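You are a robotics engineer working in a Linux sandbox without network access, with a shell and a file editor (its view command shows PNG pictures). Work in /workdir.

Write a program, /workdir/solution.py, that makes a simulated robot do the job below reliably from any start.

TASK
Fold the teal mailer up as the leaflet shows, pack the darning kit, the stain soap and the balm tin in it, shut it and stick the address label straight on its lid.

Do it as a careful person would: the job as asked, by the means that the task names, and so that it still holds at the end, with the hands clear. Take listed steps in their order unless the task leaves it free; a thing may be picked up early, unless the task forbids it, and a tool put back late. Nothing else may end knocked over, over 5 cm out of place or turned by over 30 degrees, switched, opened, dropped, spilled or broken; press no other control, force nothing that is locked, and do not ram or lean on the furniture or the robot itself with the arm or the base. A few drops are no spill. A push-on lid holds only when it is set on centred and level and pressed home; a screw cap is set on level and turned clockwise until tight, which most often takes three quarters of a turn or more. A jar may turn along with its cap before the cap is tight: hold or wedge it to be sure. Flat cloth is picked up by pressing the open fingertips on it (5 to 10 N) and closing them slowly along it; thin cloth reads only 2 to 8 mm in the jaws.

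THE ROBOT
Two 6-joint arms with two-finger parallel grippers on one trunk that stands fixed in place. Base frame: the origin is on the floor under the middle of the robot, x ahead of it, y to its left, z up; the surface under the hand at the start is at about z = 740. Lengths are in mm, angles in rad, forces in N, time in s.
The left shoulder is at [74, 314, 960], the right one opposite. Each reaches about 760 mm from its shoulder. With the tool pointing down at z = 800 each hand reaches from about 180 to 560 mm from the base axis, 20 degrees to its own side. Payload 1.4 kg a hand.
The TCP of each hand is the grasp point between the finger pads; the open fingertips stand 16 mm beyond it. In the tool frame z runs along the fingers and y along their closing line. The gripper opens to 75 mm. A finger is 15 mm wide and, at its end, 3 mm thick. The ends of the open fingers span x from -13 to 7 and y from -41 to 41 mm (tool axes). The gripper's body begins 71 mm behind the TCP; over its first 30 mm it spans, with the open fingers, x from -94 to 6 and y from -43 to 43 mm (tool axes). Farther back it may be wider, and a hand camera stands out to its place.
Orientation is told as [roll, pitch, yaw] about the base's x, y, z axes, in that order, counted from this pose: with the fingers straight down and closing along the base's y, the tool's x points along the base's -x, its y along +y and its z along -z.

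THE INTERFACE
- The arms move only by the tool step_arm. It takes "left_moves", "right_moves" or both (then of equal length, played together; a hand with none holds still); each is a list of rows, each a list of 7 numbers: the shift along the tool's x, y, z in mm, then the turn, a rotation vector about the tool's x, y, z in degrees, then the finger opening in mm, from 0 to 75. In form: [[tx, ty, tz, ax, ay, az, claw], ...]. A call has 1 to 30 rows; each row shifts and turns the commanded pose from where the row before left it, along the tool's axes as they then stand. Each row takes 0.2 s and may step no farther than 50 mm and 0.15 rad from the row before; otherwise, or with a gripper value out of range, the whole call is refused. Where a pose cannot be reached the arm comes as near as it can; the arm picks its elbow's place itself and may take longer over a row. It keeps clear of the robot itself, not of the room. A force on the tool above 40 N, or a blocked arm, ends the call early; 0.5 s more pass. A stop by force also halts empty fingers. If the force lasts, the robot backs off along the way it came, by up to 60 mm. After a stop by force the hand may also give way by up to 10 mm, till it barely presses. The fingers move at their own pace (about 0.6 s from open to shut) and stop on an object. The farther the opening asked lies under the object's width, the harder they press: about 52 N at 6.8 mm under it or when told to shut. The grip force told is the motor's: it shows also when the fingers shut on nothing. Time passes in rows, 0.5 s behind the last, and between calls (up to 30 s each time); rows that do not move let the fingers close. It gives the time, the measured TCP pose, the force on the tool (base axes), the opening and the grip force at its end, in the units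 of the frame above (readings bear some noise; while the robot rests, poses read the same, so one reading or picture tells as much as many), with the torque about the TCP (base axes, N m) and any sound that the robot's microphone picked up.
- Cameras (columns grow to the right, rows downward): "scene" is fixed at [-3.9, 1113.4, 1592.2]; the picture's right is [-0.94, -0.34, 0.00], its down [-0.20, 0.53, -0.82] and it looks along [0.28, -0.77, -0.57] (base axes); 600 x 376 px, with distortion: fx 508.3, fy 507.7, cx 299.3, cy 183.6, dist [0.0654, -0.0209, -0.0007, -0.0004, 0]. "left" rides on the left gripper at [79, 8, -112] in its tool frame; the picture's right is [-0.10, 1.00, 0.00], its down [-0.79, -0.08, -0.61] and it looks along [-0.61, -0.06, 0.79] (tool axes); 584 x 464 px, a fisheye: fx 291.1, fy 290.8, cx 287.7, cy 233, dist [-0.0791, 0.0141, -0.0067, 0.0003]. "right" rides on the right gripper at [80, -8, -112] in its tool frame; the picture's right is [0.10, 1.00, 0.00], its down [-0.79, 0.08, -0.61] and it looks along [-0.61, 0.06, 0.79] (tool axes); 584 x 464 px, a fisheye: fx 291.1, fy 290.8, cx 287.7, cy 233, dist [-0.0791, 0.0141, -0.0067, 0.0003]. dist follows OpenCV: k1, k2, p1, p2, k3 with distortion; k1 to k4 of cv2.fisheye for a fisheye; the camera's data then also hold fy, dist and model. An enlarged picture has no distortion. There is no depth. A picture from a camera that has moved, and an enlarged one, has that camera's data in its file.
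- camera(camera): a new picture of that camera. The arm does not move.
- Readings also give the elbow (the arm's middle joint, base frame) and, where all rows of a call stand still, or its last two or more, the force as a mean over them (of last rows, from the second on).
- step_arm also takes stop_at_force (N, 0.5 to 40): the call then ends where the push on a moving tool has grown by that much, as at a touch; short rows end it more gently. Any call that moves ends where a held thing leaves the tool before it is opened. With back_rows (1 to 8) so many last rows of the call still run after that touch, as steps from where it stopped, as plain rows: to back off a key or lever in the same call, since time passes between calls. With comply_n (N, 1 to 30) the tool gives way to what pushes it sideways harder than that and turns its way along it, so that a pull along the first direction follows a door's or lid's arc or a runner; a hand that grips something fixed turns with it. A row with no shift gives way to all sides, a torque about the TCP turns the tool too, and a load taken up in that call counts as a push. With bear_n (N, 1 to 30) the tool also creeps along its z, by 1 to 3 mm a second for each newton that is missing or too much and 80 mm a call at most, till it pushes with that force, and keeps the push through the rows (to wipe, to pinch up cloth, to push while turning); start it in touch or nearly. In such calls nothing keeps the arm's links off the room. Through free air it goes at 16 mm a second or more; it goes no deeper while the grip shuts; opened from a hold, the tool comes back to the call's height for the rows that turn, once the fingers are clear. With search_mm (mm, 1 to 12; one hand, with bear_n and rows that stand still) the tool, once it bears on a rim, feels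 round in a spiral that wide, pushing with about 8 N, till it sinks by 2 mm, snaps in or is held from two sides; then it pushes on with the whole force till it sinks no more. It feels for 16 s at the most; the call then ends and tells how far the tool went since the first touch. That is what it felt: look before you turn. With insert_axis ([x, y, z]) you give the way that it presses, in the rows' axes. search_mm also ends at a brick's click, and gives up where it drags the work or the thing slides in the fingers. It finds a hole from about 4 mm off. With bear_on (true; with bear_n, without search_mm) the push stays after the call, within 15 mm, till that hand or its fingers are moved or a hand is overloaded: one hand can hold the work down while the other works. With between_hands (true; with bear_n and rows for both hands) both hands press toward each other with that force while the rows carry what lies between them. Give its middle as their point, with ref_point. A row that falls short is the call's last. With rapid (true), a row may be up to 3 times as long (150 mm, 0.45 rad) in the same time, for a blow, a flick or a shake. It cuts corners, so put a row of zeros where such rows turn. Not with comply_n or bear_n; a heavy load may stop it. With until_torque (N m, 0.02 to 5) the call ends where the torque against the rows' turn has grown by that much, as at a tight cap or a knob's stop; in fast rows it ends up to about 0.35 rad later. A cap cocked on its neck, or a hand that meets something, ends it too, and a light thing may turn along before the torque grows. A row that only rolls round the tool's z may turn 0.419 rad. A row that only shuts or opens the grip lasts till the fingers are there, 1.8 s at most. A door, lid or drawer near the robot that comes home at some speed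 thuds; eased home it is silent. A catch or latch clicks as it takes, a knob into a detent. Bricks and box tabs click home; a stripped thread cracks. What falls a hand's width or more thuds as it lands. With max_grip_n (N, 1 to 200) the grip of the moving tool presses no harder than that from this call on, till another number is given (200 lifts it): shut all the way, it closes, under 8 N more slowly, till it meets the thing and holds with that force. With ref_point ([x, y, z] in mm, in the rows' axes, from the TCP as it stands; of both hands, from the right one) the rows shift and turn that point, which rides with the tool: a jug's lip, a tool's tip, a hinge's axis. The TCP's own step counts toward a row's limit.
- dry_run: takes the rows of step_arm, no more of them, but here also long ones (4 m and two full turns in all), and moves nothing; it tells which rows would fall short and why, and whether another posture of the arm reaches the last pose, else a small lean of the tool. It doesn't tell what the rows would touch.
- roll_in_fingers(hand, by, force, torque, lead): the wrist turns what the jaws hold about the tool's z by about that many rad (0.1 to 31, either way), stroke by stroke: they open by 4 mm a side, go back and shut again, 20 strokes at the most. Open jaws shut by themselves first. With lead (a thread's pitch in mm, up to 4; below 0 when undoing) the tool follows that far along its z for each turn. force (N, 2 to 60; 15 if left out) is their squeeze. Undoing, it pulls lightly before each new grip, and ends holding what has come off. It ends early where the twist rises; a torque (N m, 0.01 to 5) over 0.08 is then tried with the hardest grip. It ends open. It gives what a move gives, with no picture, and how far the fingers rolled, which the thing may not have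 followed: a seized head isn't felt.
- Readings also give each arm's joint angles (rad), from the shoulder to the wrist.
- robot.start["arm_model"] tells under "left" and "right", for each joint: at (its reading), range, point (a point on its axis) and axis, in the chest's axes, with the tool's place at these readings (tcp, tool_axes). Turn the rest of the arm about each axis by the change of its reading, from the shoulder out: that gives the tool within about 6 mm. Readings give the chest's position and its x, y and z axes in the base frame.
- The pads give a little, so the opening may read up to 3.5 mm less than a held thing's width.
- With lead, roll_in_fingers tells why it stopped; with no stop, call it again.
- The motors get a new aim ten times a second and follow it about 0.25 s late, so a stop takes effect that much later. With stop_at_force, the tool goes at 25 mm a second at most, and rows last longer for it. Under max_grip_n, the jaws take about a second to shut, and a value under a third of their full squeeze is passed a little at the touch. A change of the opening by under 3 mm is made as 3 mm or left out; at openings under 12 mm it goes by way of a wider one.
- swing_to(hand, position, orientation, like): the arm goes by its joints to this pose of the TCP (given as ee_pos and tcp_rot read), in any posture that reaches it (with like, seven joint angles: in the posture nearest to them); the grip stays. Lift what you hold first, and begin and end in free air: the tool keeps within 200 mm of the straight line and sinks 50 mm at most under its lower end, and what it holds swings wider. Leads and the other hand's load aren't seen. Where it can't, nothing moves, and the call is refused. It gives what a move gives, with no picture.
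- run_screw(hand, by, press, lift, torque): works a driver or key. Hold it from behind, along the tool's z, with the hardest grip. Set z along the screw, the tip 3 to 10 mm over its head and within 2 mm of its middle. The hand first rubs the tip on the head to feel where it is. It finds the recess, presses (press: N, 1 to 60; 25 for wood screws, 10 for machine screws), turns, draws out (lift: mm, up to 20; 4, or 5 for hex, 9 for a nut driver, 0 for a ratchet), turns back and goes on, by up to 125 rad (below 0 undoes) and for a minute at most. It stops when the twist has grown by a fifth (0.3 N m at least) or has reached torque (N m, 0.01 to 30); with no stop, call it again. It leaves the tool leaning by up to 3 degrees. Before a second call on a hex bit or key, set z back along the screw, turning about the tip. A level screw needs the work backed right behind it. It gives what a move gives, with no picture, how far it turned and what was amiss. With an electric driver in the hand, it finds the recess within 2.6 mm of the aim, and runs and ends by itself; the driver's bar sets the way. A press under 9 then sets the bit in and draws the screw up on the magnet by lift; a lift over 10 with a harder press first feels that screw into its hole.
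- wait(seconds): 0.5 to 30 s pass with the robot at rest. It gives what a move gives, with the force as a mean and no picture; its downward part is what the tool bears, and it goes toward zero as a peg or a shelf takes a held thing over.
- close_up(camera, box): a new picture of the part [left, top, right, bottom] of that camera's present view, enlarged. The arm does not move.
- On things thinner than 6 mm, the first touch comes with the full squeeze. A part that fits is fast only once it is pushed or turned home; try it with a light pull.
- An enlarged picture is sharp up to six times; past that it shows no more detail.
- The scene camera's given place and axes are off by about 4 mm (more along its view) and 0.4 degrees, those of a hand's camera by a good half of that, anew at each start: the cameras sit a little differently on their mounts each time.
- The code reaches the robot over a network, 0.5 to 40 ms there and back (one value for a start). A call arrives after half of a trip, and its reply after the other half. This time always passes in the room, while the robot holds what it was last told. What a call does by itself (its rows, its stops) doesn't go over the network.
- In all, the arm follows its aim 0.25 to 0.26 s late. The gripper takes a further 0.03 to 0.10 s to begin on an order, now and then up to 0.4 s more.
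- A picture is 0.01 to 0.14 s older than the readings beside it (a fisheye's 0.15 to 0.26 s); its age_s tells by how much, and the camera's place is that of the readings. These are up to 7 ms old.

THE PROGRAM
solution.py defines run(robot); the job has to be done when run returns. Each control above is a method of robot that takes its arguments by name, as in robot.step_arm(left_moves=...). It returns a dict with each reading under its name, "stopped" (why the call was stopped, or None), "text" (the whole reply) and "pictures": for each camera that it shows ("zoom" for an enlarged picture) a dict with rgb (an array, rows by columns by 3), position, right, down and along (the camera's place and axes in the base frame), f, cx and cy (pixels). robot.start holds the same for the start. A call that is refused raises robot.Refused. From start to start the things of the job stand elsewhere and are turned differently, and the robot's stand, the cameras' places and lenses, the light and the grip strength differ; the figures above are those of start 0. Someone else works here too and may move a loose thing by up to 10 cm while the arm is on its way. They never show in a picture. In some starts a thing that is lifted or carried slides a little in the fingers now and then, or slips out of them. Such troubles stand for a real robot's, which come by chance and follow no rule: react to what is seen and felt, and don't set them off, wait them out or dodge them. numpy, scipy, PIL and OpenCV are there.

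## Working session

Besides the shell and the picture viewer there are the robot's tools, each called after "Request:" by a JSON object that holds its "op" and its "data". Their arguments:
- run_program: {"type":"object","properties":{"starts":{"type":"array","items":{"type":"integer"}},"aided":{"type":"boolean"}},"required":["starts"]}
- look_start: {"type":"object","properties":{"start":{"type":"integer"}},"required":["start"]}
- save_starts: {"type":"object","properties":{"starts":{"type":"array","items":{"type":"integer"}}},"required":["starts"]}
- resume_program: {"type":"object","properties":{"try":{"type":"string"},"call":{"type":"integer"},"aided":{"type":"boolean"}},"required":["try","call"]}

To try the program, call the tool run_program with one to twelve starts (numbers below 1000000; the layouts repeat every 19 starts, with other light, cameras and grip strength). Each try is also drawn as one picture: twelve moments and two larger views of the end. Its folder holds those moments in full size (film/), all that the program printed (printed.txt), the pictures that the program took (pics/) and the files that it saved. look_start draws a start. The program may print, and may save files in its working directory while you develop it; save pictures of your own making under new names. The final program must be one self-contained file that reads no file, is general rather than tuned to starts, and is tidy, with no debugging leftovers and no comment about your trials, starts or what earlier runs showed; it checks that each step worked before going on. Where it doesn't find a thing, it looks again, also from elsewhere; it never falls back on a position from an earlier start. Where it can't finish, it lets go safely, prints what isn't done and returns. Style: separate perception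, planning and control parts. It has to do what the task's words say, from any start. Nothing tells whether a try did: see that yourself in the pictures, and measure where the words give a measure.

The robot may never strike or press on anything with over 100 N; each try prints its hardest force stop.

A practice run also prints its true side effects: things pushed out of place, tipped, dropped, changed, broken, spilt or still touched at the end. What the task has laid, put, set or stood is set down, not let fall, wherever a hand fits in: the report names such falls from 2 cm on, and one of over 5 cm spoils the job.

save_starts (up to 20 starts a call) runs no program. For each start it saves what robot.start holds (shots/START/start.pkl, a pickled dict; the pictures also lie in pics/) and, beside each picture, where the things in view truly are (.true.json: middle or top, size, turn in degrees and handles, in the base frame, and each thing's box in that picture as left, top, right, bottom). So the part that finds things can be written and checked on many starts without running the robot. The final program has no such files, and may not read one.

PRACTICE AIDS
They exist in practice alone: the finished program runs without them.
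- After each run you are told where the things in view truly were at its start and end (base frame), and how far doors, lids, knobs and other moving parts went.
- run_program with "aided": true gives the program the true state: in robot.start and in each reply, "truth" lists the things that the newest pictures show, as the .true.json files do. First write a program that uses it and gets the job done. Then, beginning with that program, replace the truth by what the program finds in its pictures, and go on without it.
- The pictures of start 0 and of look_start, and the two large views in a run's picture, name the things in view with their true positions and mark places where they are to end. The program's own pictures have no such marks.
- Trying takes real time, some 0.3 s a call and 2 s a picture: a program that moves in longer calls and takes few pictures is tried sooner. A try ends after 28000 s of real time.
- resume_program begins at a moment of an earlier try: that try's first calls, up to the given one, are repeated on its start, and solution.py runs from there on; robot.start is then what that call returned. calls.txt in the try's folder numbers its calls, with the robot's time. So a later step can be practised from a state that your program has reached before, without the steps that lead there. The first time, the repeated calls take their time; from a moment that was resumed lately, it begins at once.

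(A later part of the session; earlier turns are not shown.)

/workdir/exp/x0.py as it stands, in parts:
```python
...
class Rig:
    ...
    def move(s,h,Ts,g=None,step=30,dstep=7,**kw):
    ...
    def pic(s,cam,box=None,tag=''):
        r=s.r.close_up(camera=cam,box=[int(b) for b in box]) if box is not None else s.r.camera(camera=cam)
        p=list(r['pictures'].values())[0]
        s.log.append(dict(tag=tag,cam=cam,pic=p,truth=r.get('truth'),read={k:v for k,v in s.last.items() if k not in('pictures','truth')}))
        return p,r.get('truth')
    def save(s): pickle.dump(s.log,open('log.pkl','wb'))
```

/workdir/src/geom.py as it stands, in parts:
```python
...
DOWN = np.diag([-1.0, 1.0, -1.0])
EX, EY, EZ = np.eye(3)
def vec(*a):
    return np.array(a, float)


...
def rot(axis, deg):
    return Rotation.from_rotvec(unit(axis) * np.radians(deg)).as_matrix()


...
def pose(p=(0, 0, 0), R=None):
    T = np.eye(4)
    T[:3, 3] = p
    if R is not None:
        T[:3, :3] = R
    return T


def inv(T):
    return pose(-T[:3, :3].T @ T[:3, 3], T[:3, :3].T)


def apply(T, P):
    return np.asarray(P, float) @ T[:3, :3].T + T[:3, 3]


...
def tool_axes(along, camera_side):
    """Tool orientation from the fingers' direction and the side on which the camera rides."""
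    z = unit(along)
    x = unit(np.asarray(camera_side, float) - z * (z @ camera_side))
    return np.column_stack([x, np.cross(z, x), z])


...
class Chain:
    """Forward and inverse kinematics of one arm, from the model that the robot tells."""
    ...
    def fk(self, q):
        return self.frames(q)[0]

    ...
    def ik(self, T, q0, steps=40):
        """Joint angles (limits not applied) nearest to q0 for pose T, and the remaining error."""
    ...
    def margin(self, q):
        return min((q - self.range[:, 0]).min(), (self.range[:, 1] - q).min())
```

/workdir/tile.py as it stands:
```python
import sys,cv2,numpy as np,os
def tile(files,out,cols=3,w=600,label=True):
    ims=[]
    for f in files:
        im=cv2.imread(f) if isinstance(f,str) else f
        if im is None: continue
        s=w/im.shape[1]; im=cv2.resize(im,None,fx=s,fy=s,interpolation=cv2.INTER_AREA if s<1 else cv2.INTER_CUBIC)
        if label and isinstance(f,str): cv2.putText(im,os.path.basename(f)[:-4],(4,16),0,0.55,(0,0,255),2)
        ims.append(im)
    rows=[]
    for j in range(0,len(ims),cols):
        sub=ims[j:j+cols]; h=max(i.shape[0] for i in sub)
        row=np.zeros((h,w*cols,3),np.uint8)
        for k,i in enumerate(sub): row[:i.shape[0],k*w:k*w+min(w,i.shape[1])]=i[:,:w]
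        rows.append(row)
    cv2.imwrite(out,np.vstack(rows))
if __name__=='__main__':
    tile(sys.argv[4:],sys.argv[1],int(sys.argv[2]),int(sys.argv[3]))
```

View /workdir/v/b.png

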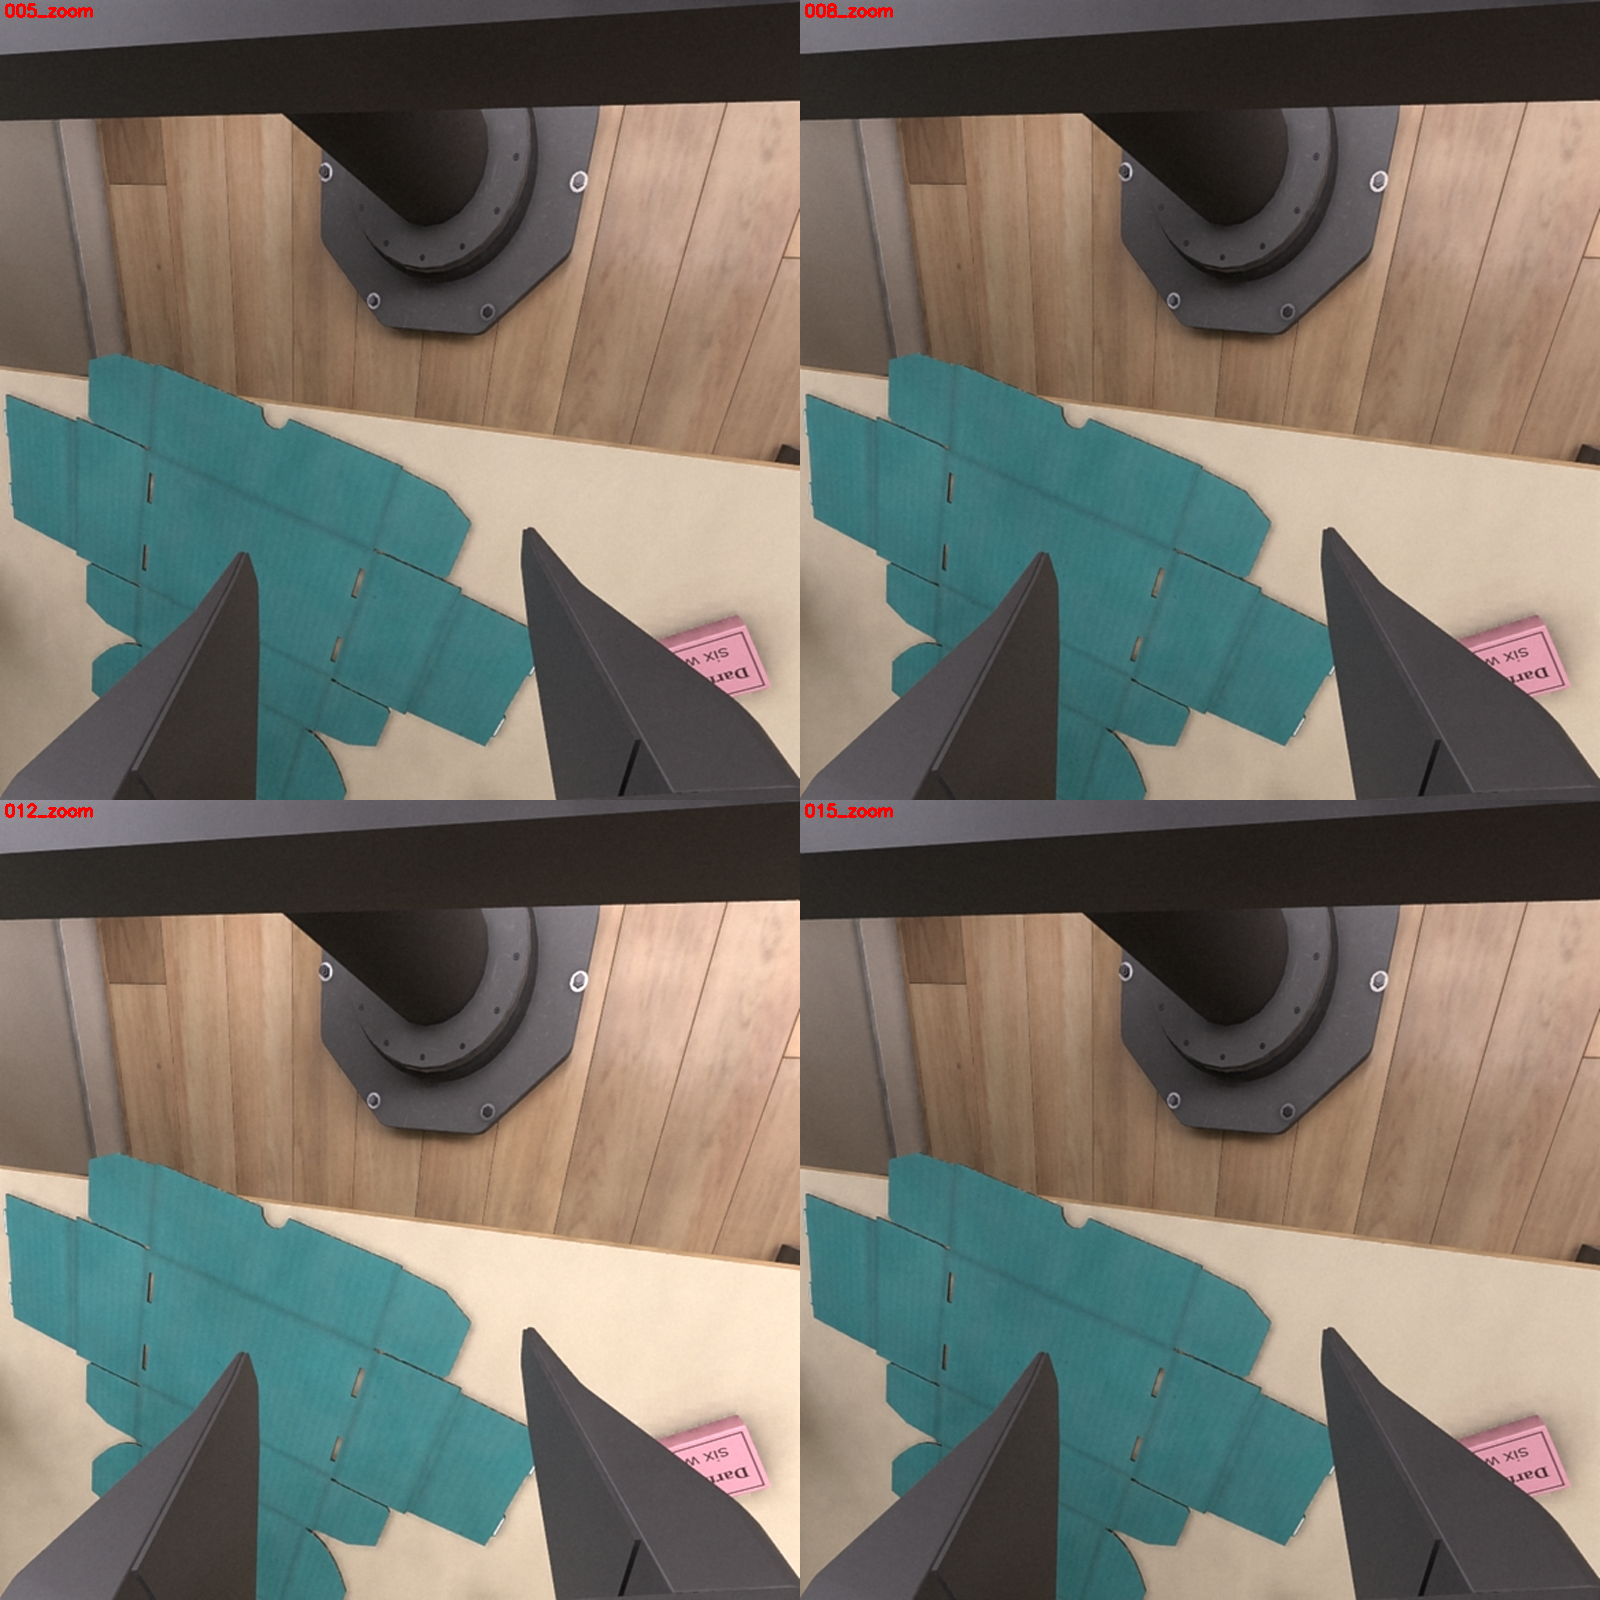

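```bash
cd /workdir; cat > exp/off.py <<'E'
import sys,pickle,numpy as np
sys.path.insert(0,'/workdir/src')
from geom import *
np.set_printoptions(precision=2,suppress=True,linewidth=200)
st=pickle.load(open('/workdir/shots/9/start.pkl','rb'))
CH={h:Chain(st['arm_model'][h],np.array(st['chest position'])) for h in ('left','right')}
def solve(h,T):
    ch=CH[h]; base=ch.point[0]; d=T[:3,3]-T[:3,2]*170-base; a=np.arctan2(d[1],d[0])*ch.axis[0][2]
    best=None
    for q6 in (0,-1.6,1.6):
      for q4 in (0.8,-0.5):
        q,e=ch.ik(T,[a,0.5,1.8,q4,1.57,q6])
        q[5]=(q[5]+np.pi)%(2*np.pi)-np.pi
        if e<1 and (best is None or ch.margin(q)>ch.margin(best)): best=q
      if best is not None and ch.margin(best)>0: break
    return best,(ch.margin(best) if best is not None else -9)
E
cat > t.py <<'E'
import sys; sys.path.insert(0,'exp')
from off import *
print(solve('left',pose((380,150,960),tool_axes((0,0,-1),(0,1,0)))))
v=vec(0,-.61,-.79)
print(solve('right',pose((470,-20,830),tool_axes((1,0,0),np.cross(v,(1,0,0))))),np.cross(v,(1,0,0)))
print(solve('right',pose((470,-20,830),tool_axes((1,0,0),-np.cross(v,(1,0,0))))))
print(solve('right',pose((470,-20,830),tool_axes((1,0,0),-v))))
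# reach maps at table height
for name,al,cs in [('down',(0,0,-1),(-1,0,0)),('tilt30 fwd',(.5,0,-.87),(0,0,1)),('tilt30 back',(-.5,0,-.87),(-1,0,0)),('tilt 45 inward',(0,-.7,-.7),(0,0,1)),('tilt 45 inward cam -x',(0,-.7,-.7),(-1,0,0)),('tilt 45 outward cam -x',(0,.7,-.7),(-1,0,0)),('horiz inward cam-x',(0,-1,-.3),(-1,0,0))]:
    print(name)
    for x in range(700,99,-50):
        print(x,''.join('#' if solve('left',pose((x,y,770),tool_axes(al,cs)))[1]>0.03 else ('|' if y==0 else '.') for y in range(500,-301,-50)))
E
time python3 t.py > t.out; head -4 t.out; tail -n +5 t.out | pr -7 -t -w 200
```

```text
(array([ 0.54,  0.4 ,  1.43,  1.32,  1.57, -1.03]), np.float64(0.21785058317081218))
(array([ 0.91,  1.23,  1.93, -1.59,  2.48, -2.23]), np.float64(-0.16881140608103795)) [ 0.   -0.79  0.61]
(array([ 0.79,  0.98,  2.27, -1.68,  2.36,  0.91]), np.float64(-0.14608153948256453))
(array([ 0.8 ,  1.23,  2.12, -1.78,  2.38,  2.48]), np.float64(-0.42451298225003553))
down			    tilt30 fwd			tilt30 back		    tilt 45 inward		tilt 45 inward cam -x	    tilt 45 outward cam -x	horiz inward cam-x
700 ..........|......	    700 ..........|......	700 ..........|......	    700 ..........|......	700 ..........|......	    700 ..........|......	700 ..........|......
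650 ..........|......	    650 ..........|......	650 ..........|......	    650 ..........|......	650 ..........|......	    650 ..........|......	650 ..........|......
600 ..........|......	    600 ..........|......	600 ..........|......	    600 ........##|......	600 ..........|......	    600 ..........|......	600 ..........|......
550 ....#.....|......	    550 ..........|......	550 ..........|......	    550 ....#######......	550 ......####|......	    550 ###.......|......	550 ........#####....
500 #########.|......	    500 ..........|......	500 ..........|......	    500 ...########......	500 ....#########....	    500 #####.....|......	500 ......#########..
450 ###########......	    450 ..........|......	450 ..........|......	    450 ..########|......	450 ..#############..	    450 #######...|......	450 .....###########.
400 ############.....	    400 ..........|......	400 ..#####...|......	    400 .#########|......	400 .###############.	    400 ########..|......	400 .....############
350 #############....	    350 ..........|.###..	350 ##########|......	    350 .########.|......	350 .###############.	    350 ########..|......	350 ....#############
300 ##############...	    300 ..........#####..	300 ###########......	    300 #########.|......	300 #################	    300 #########.|......	300 ....#############
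250 ##############...	    250 #.......#######..	250 ############.....	    250 #########.|......	250 #################	    250 #########.|......	250 ...##############
200 ###############..	    200 ##.....########..	200 #############....	    200 ########..|......	200 #################	    200 ##########|......	200 ..#######.|.#####
150 ###############..	    150 ###...#########..	150 ##############...	    150 #######...|......	150 #################	    150 ##########|......	150 ..######..|..####
100 ####.##########..	    100 ###..##########..	100 ##############...	    100 #######...|......	100 ######....#######	    100 ...#######|......	100 ..######..|...###
real	0m25.138s
user	0m25.312s
sys	0m0.020s
```

```bash
cd /workdir; cat > t.py <<'E'
import sys; sys.path.insert(0,'exp')
from off import *
print(solve('left',pose((400,170,800),tool_axes((0,-.8,-.6),(0,1,0)))))
print(solve('right',pose((380,-80,810),tool_axes((0,0,-1),(0,-1,0)))))
print(solve('right',pose((380,-80,810),DOWN)))
E
python3 t.py
cat > solution.py <<'E'
import sys; sys.path.insert(0,'/workdir/exp')
from x0 import *
def run(robot):
    R=Rig(robot)
    def rest(h): R.move(h,[R.cmd[h]]*3)
    R.move('right',pose((380,-80,900),DOWN),g=30)
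    R.move('right',pose((380,-80,810),DOWN),g=30)
    R.move('left',pose((400,170,900),tool_axes((0,0,-1),(0,1,0))))
    R.move('left',pose((400,170,830),tool_axes((0,-.8,-.6),(0,1,0)))); rest('left')
    B=[170,120,410,360]
    R.pic('left',B)
    R.move('right',pose((380,-80,810),tool_axes((0,0,-1),(0,-1,0))),g=30); rest('right')
    R.pic('left',B)
    R.move('right',R.cmd['right'],g=0);rest('right')
    R.pic('left',B)
    R.move('right',R.cmd['right'],g=75);rest('right')
    R.pic('left',B)
    R.save()
E
```

```text
(array([ 0.07,  0.54,  2.06,  0.46,  0.65, -1.46]), np.float64(0.6021023435483015))
(array([ 0.69,  0.69,  1.58,  0.87,  1.57, -0.88]), np.float64(0.6669173995164879))
(array([0.54, 0.73, 1.51, 0.9 , 1.57, 0.54]), np.float64(0.639018386978851))
```

Request:
{"op": "run_program", "data": {"starts": [9], "aided": true}}

```text
start 9: the program ran to its end; ended at 19 s after 15 calls; force stops 0; side effects: none; picture: runs/006_start9/film.png
truly, at the start (base frame, mm): teal mailer middle [436.0, 37.0, 741.0], turned -104.0 degrees; darning kit middle [434.0, 381.0, 748.0], turned -53.0 degrees; teal mailer inside top [440.0, 36.0, 743.0], turned -104.0 degrees; stain soap middle [655.0, 276.0, 748.0], turned -172.0 degrees; balm tin middle [629.0, 367.0, 748.0], turned 85.0 degrees; address label middle [432.0, -355.0, 815.0], turned -90.0 degrees; teal mailer left front ear middle [373.0, 185.0, 741.0], turned to -0.0 degrees (shut 90.0, open 0.0); label feeder middle [470.0, -354.0, 777.0], turned -90.0 degrees; teal mailer left wall top middle [478.0, 207.0, 741.0], turned to 0.0 degrees (shut 90.0, open 0.0); teal mailer left inner wall middle [486.0, 243.0, 741.0], turned to 0.0 degrees (shut 90.0, open 0.0); teal mailer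 left outer wall middle [469.0, 171.0, 741.0], turned to 0.0 degrees (shut 90.0, open 0.0); teal mailer front wall middle [341.0, 60.0, 741.0], turned to 0.0 degrees (shut 90.0, open 0.0); teal mailer right inner wall middle [385.0, -168.0, 741.0], turned to 0.0 degrees (shut 90.0, open 0.0); teal mailer left back ear middle [560.0, 139.0, 741.0], turned to 0.0 degrees (shut 90.0, open 0.0); teal mailer right wall top middle [394.0, -133.0, 741.0], turned to 0.0 degrees (shut 90.0, open 0.0); teal mailer right front ear middle [311.0, -65.0, 741.0], turned to -0.0 degrees (shut 90.0, open 0.0)
truly, at the end (base frame, mm): teal mailer middle [436.0, 37.0, 741.0], turned -104.0 degrees; darning kit middle [434.0, 381.0, 748.0], turned -53.0 degrees; teal mailer inside top [440.0, 36.0, 743.0], turned -104.0 degrees; stain soap middle [655.0, 276.0, 748.0], turned -172.0 degrees; balm tin middle [629.0, 367.0, 748.0], turned 85.0 degrees; address label middle [432.0, -355.0, 815.0], turned -90.0 degrees; teal mailer right outer wall middle [403.0, -96.0, 741.0], turned to 0.0 degrees (shut 90.0, open 0.0); teal mailer right wall top middle [394.0, -133.0, 741.0], turned to 0.0 degrees (shut 90.0, open 0.0); teal mailer right front ear middle [311.0, -65.0, 741.0], turned to -0.0 degrees (shut 90.0, open 0.0); teal mailer left front ear middle [373.0, 185.0, 741.0], turned to -0.0 degrees (shut 90.0, open 0.0); teal mailer right inner wall middle [385.0, -168.0, 741.0], turned to 0.0 degrees (shut 90.0, open 0.0); teal mailer left outer wall middle [469.0, 171.0, 741.0], turned to 0.0 degrees (shut 90.0, open 0.0); teal mailer left wall top middle [478.0, 207.0, 741.0], turned to 0.0 degrees (shut 90.0, open 0.0); teal mailer right back ear middle [499.0, -111.0, 741.0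], turned to 0.0 degrees (shut 90.0, open 0.0); teal mailer left inner wall middle [486.0, 243.0, 741.0], turned to 0.0 degrees (shut 90.0, open 0.0); teal mailer front wall middle [341.0, 60.0, 741.0], turned to 0.0 degrees (shut 90.0, open 0.0)
truly, parts that move: teal mailer left front ear turns from 90 (shut) to 0 (open) degrees: -0 at the start, -0 to -0 on the way, -0 at the end; teal mailer left wall top turns from 90 (shut) to 0 (open) degrees: 0 at the start, 0 to 0 on the way, 0 at the end; teal mailer left inner wall turns from 90 (shut) to 0 (open) degrees: 0 at the start, 0 to 0 on the way, 0 at the end; teal mailer left outer wall turns from 90 (shut) to 0 (open) degrees: 0 at the start, 0 to 0 on the way, 0 at the end; teal mailer front wall turns from 90 (shut) to 0 (open) degrees: 0 at the start, 0 to 0 on the way, 0 at the end; teal mailer right inner wall turns from 90 (shut) to 0 (open) degrees: 0 at the start, 0 to 0 on the way, 0 at the end; teal mailer left back ear turns from 90 (shut) to 0 (open) degrees: 0 at the start, 0 to 0 on the way, 0 at the end; teal mailer right wall top turns from 90 (shut) to 0 (open) degrees: 0 at the start, 0 to 0 on the way, 0 at the end
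```

```bash
cd /workdir; d=$(ls -d runs/* | tail -1); python3 tile.py v/b.png 2 700 $(ls $d/pics/*zoom.png)
```

```text
(no output)
```

View /workdir/v/b.png

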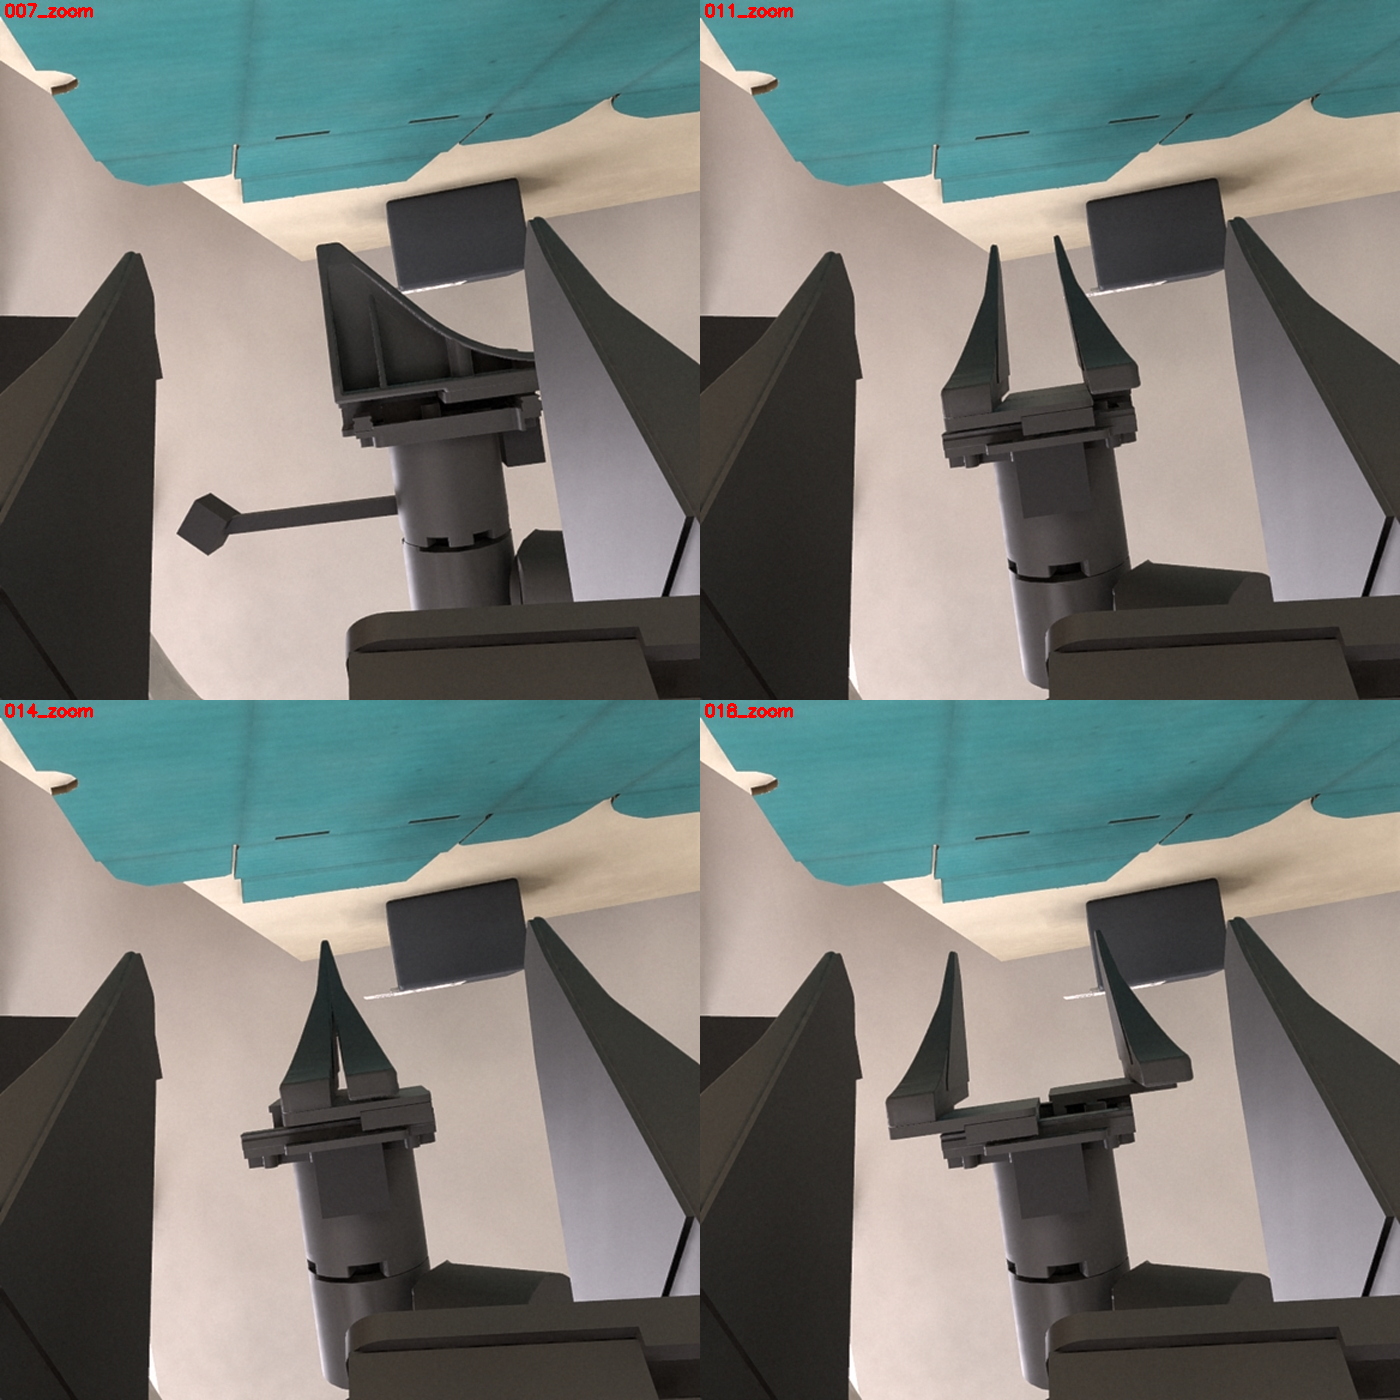

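```bash
cd /workdir; cat > src/camera.py <<'E'
import cv2
import numpy as np
from geom import *


class View:
    """One picture with its camera: pose (x right, y down, z along) and lens."""

    def __init__(self, data):
        self.rgb = np.ascontiguousarray(data['rgb'])
        self.height, self.width = self.rgb.shape[:2]
        axes = np.column_stack([data['right'], data['down'], data['along']])
        self.pose = pose(data['position'], Rotation.from_matrix(axes).as_matrix())
        self.f = vec(data['f'], data.get('fy', data['f']))
        self.centre = vec(data['cx'], data['cy'])
        self.fisheye = data.get('model') == 'fisheye'
        self.dist = np.array(data.get('dist', np.zeros(5)), float)

    def pixels(self, P):
        """Pixels of points given in the camera's own axes."""
        x, y, z = P[..., 0], P[..., 1], P[..., 2]
        k = self.dist
        if self.fisheye:
            r = np.hypot(x, y) + 1e-9
            t = np.minimum(np.arctan2(r, z), 1.5)
            s = t * (1 + t * t * (k[0] + t * t * (k[1] + t * t * (k[2] + t * t * k[3])))) / r
            a, b = x * s, y * s
        else:
            z = np.maximum(z, 1.0)
            a, b = x / z, y / z
            r2 = np.minimum(a * a + b * b, 1.5)
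            s = 1 + r2 * (k[0] + r2 * (k[1] + r2 * k[4]))
            a, b = (a * s + 2 * k[2] * a * b + k[3] * (r2 + 2 * a * a),
                    b * s + k[2] * (r2 + 2 * b * b) + 2 * k[3] * a * b)
        return np.stack([a, b], -1) * self.f + self.centre

    def project(self, P, camera=None):
        return self.pixels(apply(inv(self.pose if camera is None else camera), P))

    def rays(self, uv):
        """Unit directions of pixels, in the camera's own axes."""
        ab = (np.asarray(uv, float) - self.centre) / self.f
        k = self.dist
        if self.fisheye:
            r = np.linalg.norm(ab, axis=-1) + 1e-9
            t = r.copy()
            for _ in range(12):
                t = np.minimum(r / (1 + t * t * (k[0] + t * t * (k[1] + t * t * (k[2] + t * t * k[3])))), 1.5)
            return np.concatenate([ab * (np.sin(t) / r)[..., None], np.cos(t)[..., None]], -1)
        d = np.concatenate([ab, np.ones(ab.shape[:-1] + (1,))], -1)
        for _ in range(6):
            d[..., :2] += (np.asarray(uv, float) - self.pixels(d * 100)) / self.f
        return d / np.linalg.norm(d, axis=-1, keepdims=True)

    def on_plane(self, uv, z):
        d = self.rays(uv) @ self.pose[:3, :3].T
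        return self.pose[:3, 3] + d * ((z - self.pose[2, 3]) / np.minimum(d[..., 2:], -1e-3))

    def inside(self, uv, border=2):
        ok = ((uv[..., 0] >= border) & (uv[..., 0] < self.width - 1 - border)
              & (uv[..., 1] >= border) & (uv[..., 1] < self.height - 1 - border))
        if self.fisheye:
            ok &= np.linalg.norm((uv - self.centre) / self.f, axis=-1) < 0.94
        return ok


def sample(image, uv):
    """Bilinear samples of an image at an array of pixels."""
    flat = uv.reshape(-1, 2).astype(np.float32)
    count = len(flat)
    grid = np.zeros((-(-max(count, 1) // 1024) * 1024, 2), np.float32)
    grid[:count] = flat
    out = cv2.remap(image, grid.reshape(-1, 1024, 2), None, cv2.INTER_LINEAR, borderMode=cv2.BORDER_REPLICATE)
    return out.reshape((-1,) + image.shape[2:])[:count].reshape(uv.shape[:-1] + image.shape[2:])
E
cat > t.py <<'E'
import sys; sys.path.insert(0,'exp')
from off import *
rng=np.random.default_rng(1)
out={}
for h,sg in (('left',1),('right',-1)):
    Ts=[]
    while len(Ts)<26:
        R=rot(EZ,rng.uniform(-110,110))@rot(EX,rng.uniform(-35,35))@rot(EY,rng.uniform(-40,25))@DOWN
        p=vec(rng.uniform(260,580),sg*rng.uniform(-120,300),rng.uniform(800,930))
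        T=pose(p,R); q,m=solve(h,T)
        if m<0.15: continue
        c=apply(T,(79,0,-112)); al=R@vec(-.61,0,.79)+R@vec(.79,0,.61)*0.3
        hit=c+al*(743-c[2])/al[2]
        if al[2]>-0.6 or np.linalg.norm(hit[:2]-(470,30))>130 or c[0]<230: continue
        Ts.append((T,q))
    # order greedy
    seq=[Ts.pop(int(np.argmin([abs(t[1][5]) for t in Ts])))]
    while Ts: seq.append(Ts.pop(int(np.argmin([np.linalg.norm(t[1]-seq[-1][1]) for t in Ts]))))
    out[h]=seq
pickle.dump(out,open('exp/calposes.pkl','wb'))
E
python3 t.py
cat >> exp/x0.py <<'E'
def jmove(R,h,q1,g=None):
    q0=R.ch[h].ik(R.cmd[h],R.q(h))[0]; n=int(np.abs(q1-q0).max()/0.07)+1
    return R.move(h,[R.ch[h].fk(q0+(q1-q0)*(i+1)/n) for i in range(n)],g=g,step=45,dstep=8.4)
E
cat > solution.py <<'E'
import sys; sys.path.insert(0,'/workdir/exp')
from x0 import *
def run(robot):
    R=Rig(robot)
    def rest(h): R.move(h,[R.cmd[h]]*2)
    C=pickle.load(open('/workdir/exp/calposes.pkl','rb'))
    for h,sg in (('left',1),('right',-1)):
        for T,q in C[h]:
            jmove(R,h,q); rest(h); R.pic(h)
        jmove(R,h,np.array([0,0.1,1.7,1.3,1.57,0]))
    R.save()
E
```

```text
(no output)
```

Request:
{"op": "run_program", "data": {"starts": [9,6], "aided": true}}

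```text
start 9: the program ran to its end; ended at 167 s after 158 calls; force stops 0; side effects: none; picture: runs/007_start9/film.png
truly, at the start (base frame, mm): teal mailer middle [436.0, 37.0, 741.0], turned -104.0 degrees; darning kit middle [434.0, 381.0, 748.0], turned -53.0 degrees; teal mailer inside top [440.0, 36.0, 743.0], turned -104.0 degrees; stain soap middle [655.0, 276.0, 748.0], turned -172.0 degrees; balm tin middle [629.0, 367.0, 748.0], turned 85.0 degrees; address label middle [432.0, -355.0, 815.0], turned -90.0 degrees; teal mailer left front ear middle [373.0, 185.0, 741.0], turned to -0.0 degrees (shut 90.0, open 0.0); label feeder middle [470.0, -354.0, 777.0], turned -90.0 degrees; teal mailer left wall top middle [478.0, 207.0, 741.0], turned to 0.0 degrees (shut 90.0, open 0.0); teal mailer left inner wall middle [486.0, 243.0, 741.0], turned to 0.0 degrees (shut 90.0, open 0.0); teal mailer left outer wall middle [469.0, 171.0, 741.0], turned to 0.0 degrees (shut 90.0, open 0.0); teal mailer front wall middle [341.0, 60.0, 741.0], turned to 0.0 degrees (shut 90.0, open 0.0); teal mailer right inner wall middle [385.0, -168.0, 741.0], turned to 0.0 degrees (shut 90.0, open 0.0); teal mailer left back ear middle [560.0, 139.0, 741.0], turned to 0.0 degrees (shut 90.0, open 0.0); teal mailer right wall top middle [394.0, -133.0, 741.0], turned to 0.0 degrees (shut 90.0, open 0.0); teal mailer right front ear middle [311.0, -65.0, 741.0], turned to -0.0 degrees (shut 90.0, open 0.0)
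truly, at the end (base frame, mm): teal mailer middle [436.0, 37.0, 741.0], turned -104.0 degrees; darning kit middle [434.0, 381.0, 748.0], turned -53.0 degrees; teal mailer inside top [440.0, 36.0, 743.0], turned -104.0 degrees; stain soap middle [655.0, 276.0, 748.0], turned -172.0 degrees; balm tin middle [629.0, 367.0, 748.0], turned 85.0 degrees; address label middle [432.0, -355.0, 815.0], turned -90.0 degrees; label feeder middle [470.0, -354.0, 777.0], turned -90.0 degrees; teal mailer left front ear middle [373.0, 185.0, 741.0], turned to -0.0 degrees (shut 90.0, open 0.0); teal mailer right inner wall middle [385.0, -168.0, 741.0], turned to 0.0 degrees (shut 90.0, open 0.0); teal mailer left inner wall middle [486.0, 243.0, 741.0], turned to 0.0 degrees (shut 90.0, open 0.0); teal mailer left wall top middle [478.0, 207.0, 741.0], turned to 0.0 degrees (shut 90.0, open 0.0); teal mailer right wall top middle [394.0, -133.0, 741.0], turned to 0.0 degrees (shut 90.0, open 0.0); teal mailer left outer wall middle [469.0, 171.0, 741.0], turned to 0.0 degrees (shut 90.0, open 0.0); teal mailer right outer wall middle [403.0, -96.0, 741.0], turned to 0.0 degrees (shut 90.0, open 0.0); teal mailer right front ear middle [311.0, -65.0, 741.0], turned to -0.0 degrees (shut 90.0, open 0.0); teal mailer front wall middle [341.0, 60.0, 741.0], turned to 0.0 degrees (shut 90.0, open 0.0)
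truly, parts that move: teal mailer left front ear turns from 90 (shut) to 0 (open) degrees: -0 at the start, -0 to -0 on the way, -0 at the end; teal mailer left wall top turns from 90 (shut) to 0 (open) degrees: 0 at the start, 0 to 0 on the way, 0 at the end; teal mailer left inner wall turns from 90 (shut) to 0 (open) degrees: 0 at the start, 0 to 0 on the way, 0 at the end; teal mailer left outer wall turns from 90 (shut) to 0 (open) degrees: 0 at the start, 0 to 0 on the way, 0 at the end; teal mailer front wall turns from 90 (shut) to 0 (open) degrees: 0 at the start, 0 to 0 on the way, 0 at the end; teal mailer right inner wall turns from 90 (shut) to 0 (open) degrees: 0 at the start, 0 to 0 on the way, 0 at the end; teal mailer left back ear turns from 90 (shut) to 0 (open) degrees: 0 at the start, 0 to 0 on the way, 0 at the end; teal mailer right wall top turns from 90 (shut) to 0 (open) degrees: 0 at the start, 0 to 0 on the way, 0 at the end
STOP None ['right hand out of reach, approached as far as the arm can: row 12 (row 12: the arm would meet the other arm; short by 21.0 mm and 0.07 rad)']

start 6: the program ran to its end; ended at 168 s after 158 calls; force stops 0; side effects: none; picture: runs/007_start6/film.png
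truly, at the start (base frame, mm): teal mailer middle [407.0, 39.0, 741.0], turned -109.0 degrees; darning kit middle [587.0, 355.0, 748.0], turned -155.0 degrees; teal mailer inside top [411.0, 38.0, 743.0], turned -109.0 degrees; stain soap middle [350.0, 295.0, 748.0], turned 171.0 degrees; balm tin middle [472.0, 412.0, 748.0], turned 39.0 degrees; address label middle [462.0, -426.0, 815.0], turned -117.0 degrees; teal mailer left front ear middle [359.0, 192.0, 741.0], turned to -0.0 degrees (shut 90.0, open 0.0); teal mailer left inner wall middle [478.0, 239.0, 741.0], turned to 0.0 degrees (shut 90.0, open 0.0); teal mailer left wall top middle [465.0, 204.0, 741.0], turned to 0.0 degrees (shut 90.0, open 0.0); teal mailer left outer wall middle [453.0, 169.0, 741.0], turned to 0.0 degrees (shut 90.0, open 0.0); label feeder middle [496.0, -443.0, 777.0], turned -117.0 degrees; teal mailer front wall middle [315.0, 71.0, 741.0], turned to 0.0 degrees (shut 90.0, open 0.0); teal mailer left back ear middle [541.0, 128.0, 741.0], turned to 0.0 degrees (shut 90.0, open 0.0); teal mailer right inner wall middle [337.0, -161.0, 741.0], turned to 0.0 degrees (shut 90.0, open 0.0); teal mailer right wall top middle [350.0, -126.0, 741.0], turned to 0.0 degrees (shut 90.0, open 0.0); teal mailer right outer wall middle [362.0, -91.0, 741.0], turned to 0.0 degrees (shut 90.0, open 0.0)
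truly, at the end (base frame, mm): teal mailer middle [407.0, 39.0, 741.0], turned -109.0 degrees; darning kit middle [587.0, 355.0, 748.0], turned -155.0 degrees; teal mailer inside top [411.0, 38.0, 743.0], turned -109.0 degrees; stain soap middle [350.0, 295.0, 748.0], turned 171.0 degrees; balm tin middle [472.0, 412.0, 748.0], turned 39.0 degrees; address label middle [462.0, -426.0, 815.0], turned -117.0 degrees; teal mailer left front ear middle [359.0, 192.0, 741.0], turned to -0.0 degrees (shut 90.0, open 0.0); teal mailer right inner wall middle [337.0, -161.0, 741.0], turned to 0.0 degrees (shut 90.0, open 0.0); teal mailer left inner wall middle [478.0, 239.0, 741.0], turned to 0.0 degrees (shut 90.0, open 0.0); teal mailer left wall top middle [465.0, 204.0, 741.0], turned to 0.0 degrees (shut 90.0, open 0.0); teal mailer right wall top middle [350.0, -126.0, 741.0], turned to 0.0 degrees (shut 90.0, open 0.0); teal mailer left outer wall middle [453.0, 169.0, 741.0], turned to 0.0 degrees (shut 90.0, open 0.0); label feeder middle [496.0, -443.0, 777.0], turned -117.0 degrees; teal mailer right outer wall middle [362.0, -91.0, 741.0], turned to 0.0 degrees (shut 90.0, open 0.0); teal mailer front wall middle [315.0, 71.0, 741.0], turned to 0.0 degrees (shut 90.0, open 0.0); teal mailer right back ear middle [456.0, -115.0, 741.0], turned to 0.0 degrees (shut 90.0, open 0.0)
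truly, parts that move: teal mailer left front ear turns from 90 (shut) to 0 (open) degrees: -0 at the start, -0 to -0 on the way, -0 at the end; teal mailer left inner wall turns from 90 (shut) to 0 (open) degrees: 0 at the start, 0 to 0 on the way, 0 at the end; teal mailer left wall top turns from 90 (shut) to 0 (open) degrees: 0 at the start, 0 to 0 on the way, 0 at the end; teal mailer left outer wall turns from 90 (shut) to 0 (open) degrees: 0 at the start, 0 to 0 on the way, 0 at the end; teal mailer front wall turns from 90 (shut) to 0 (open) degrees: 0 at the start, 0 to 0 on the way, 0 at the end; teal mailer left back ear turns from 90 (shut) to 0 (open) degrees: 0 at the start, 0 to 0 on the way, 0 at the end; teal mailer right inner wall turns from 90 (shut) to 0 (open) degrees: 0 at the start, 0 to 0 on the way, 0 at the end; teal mailer right wall top turns from 90 (shut) to 0 (open) degrees: 0 at the start, 0 to 0 on the way, 0 at the end
STOP None ['right hand out of reach, approached as far as the arm can: row 11 (row 11: the arm would meet the other arm; short by 4.0 mm and 0.017 rad)']
```

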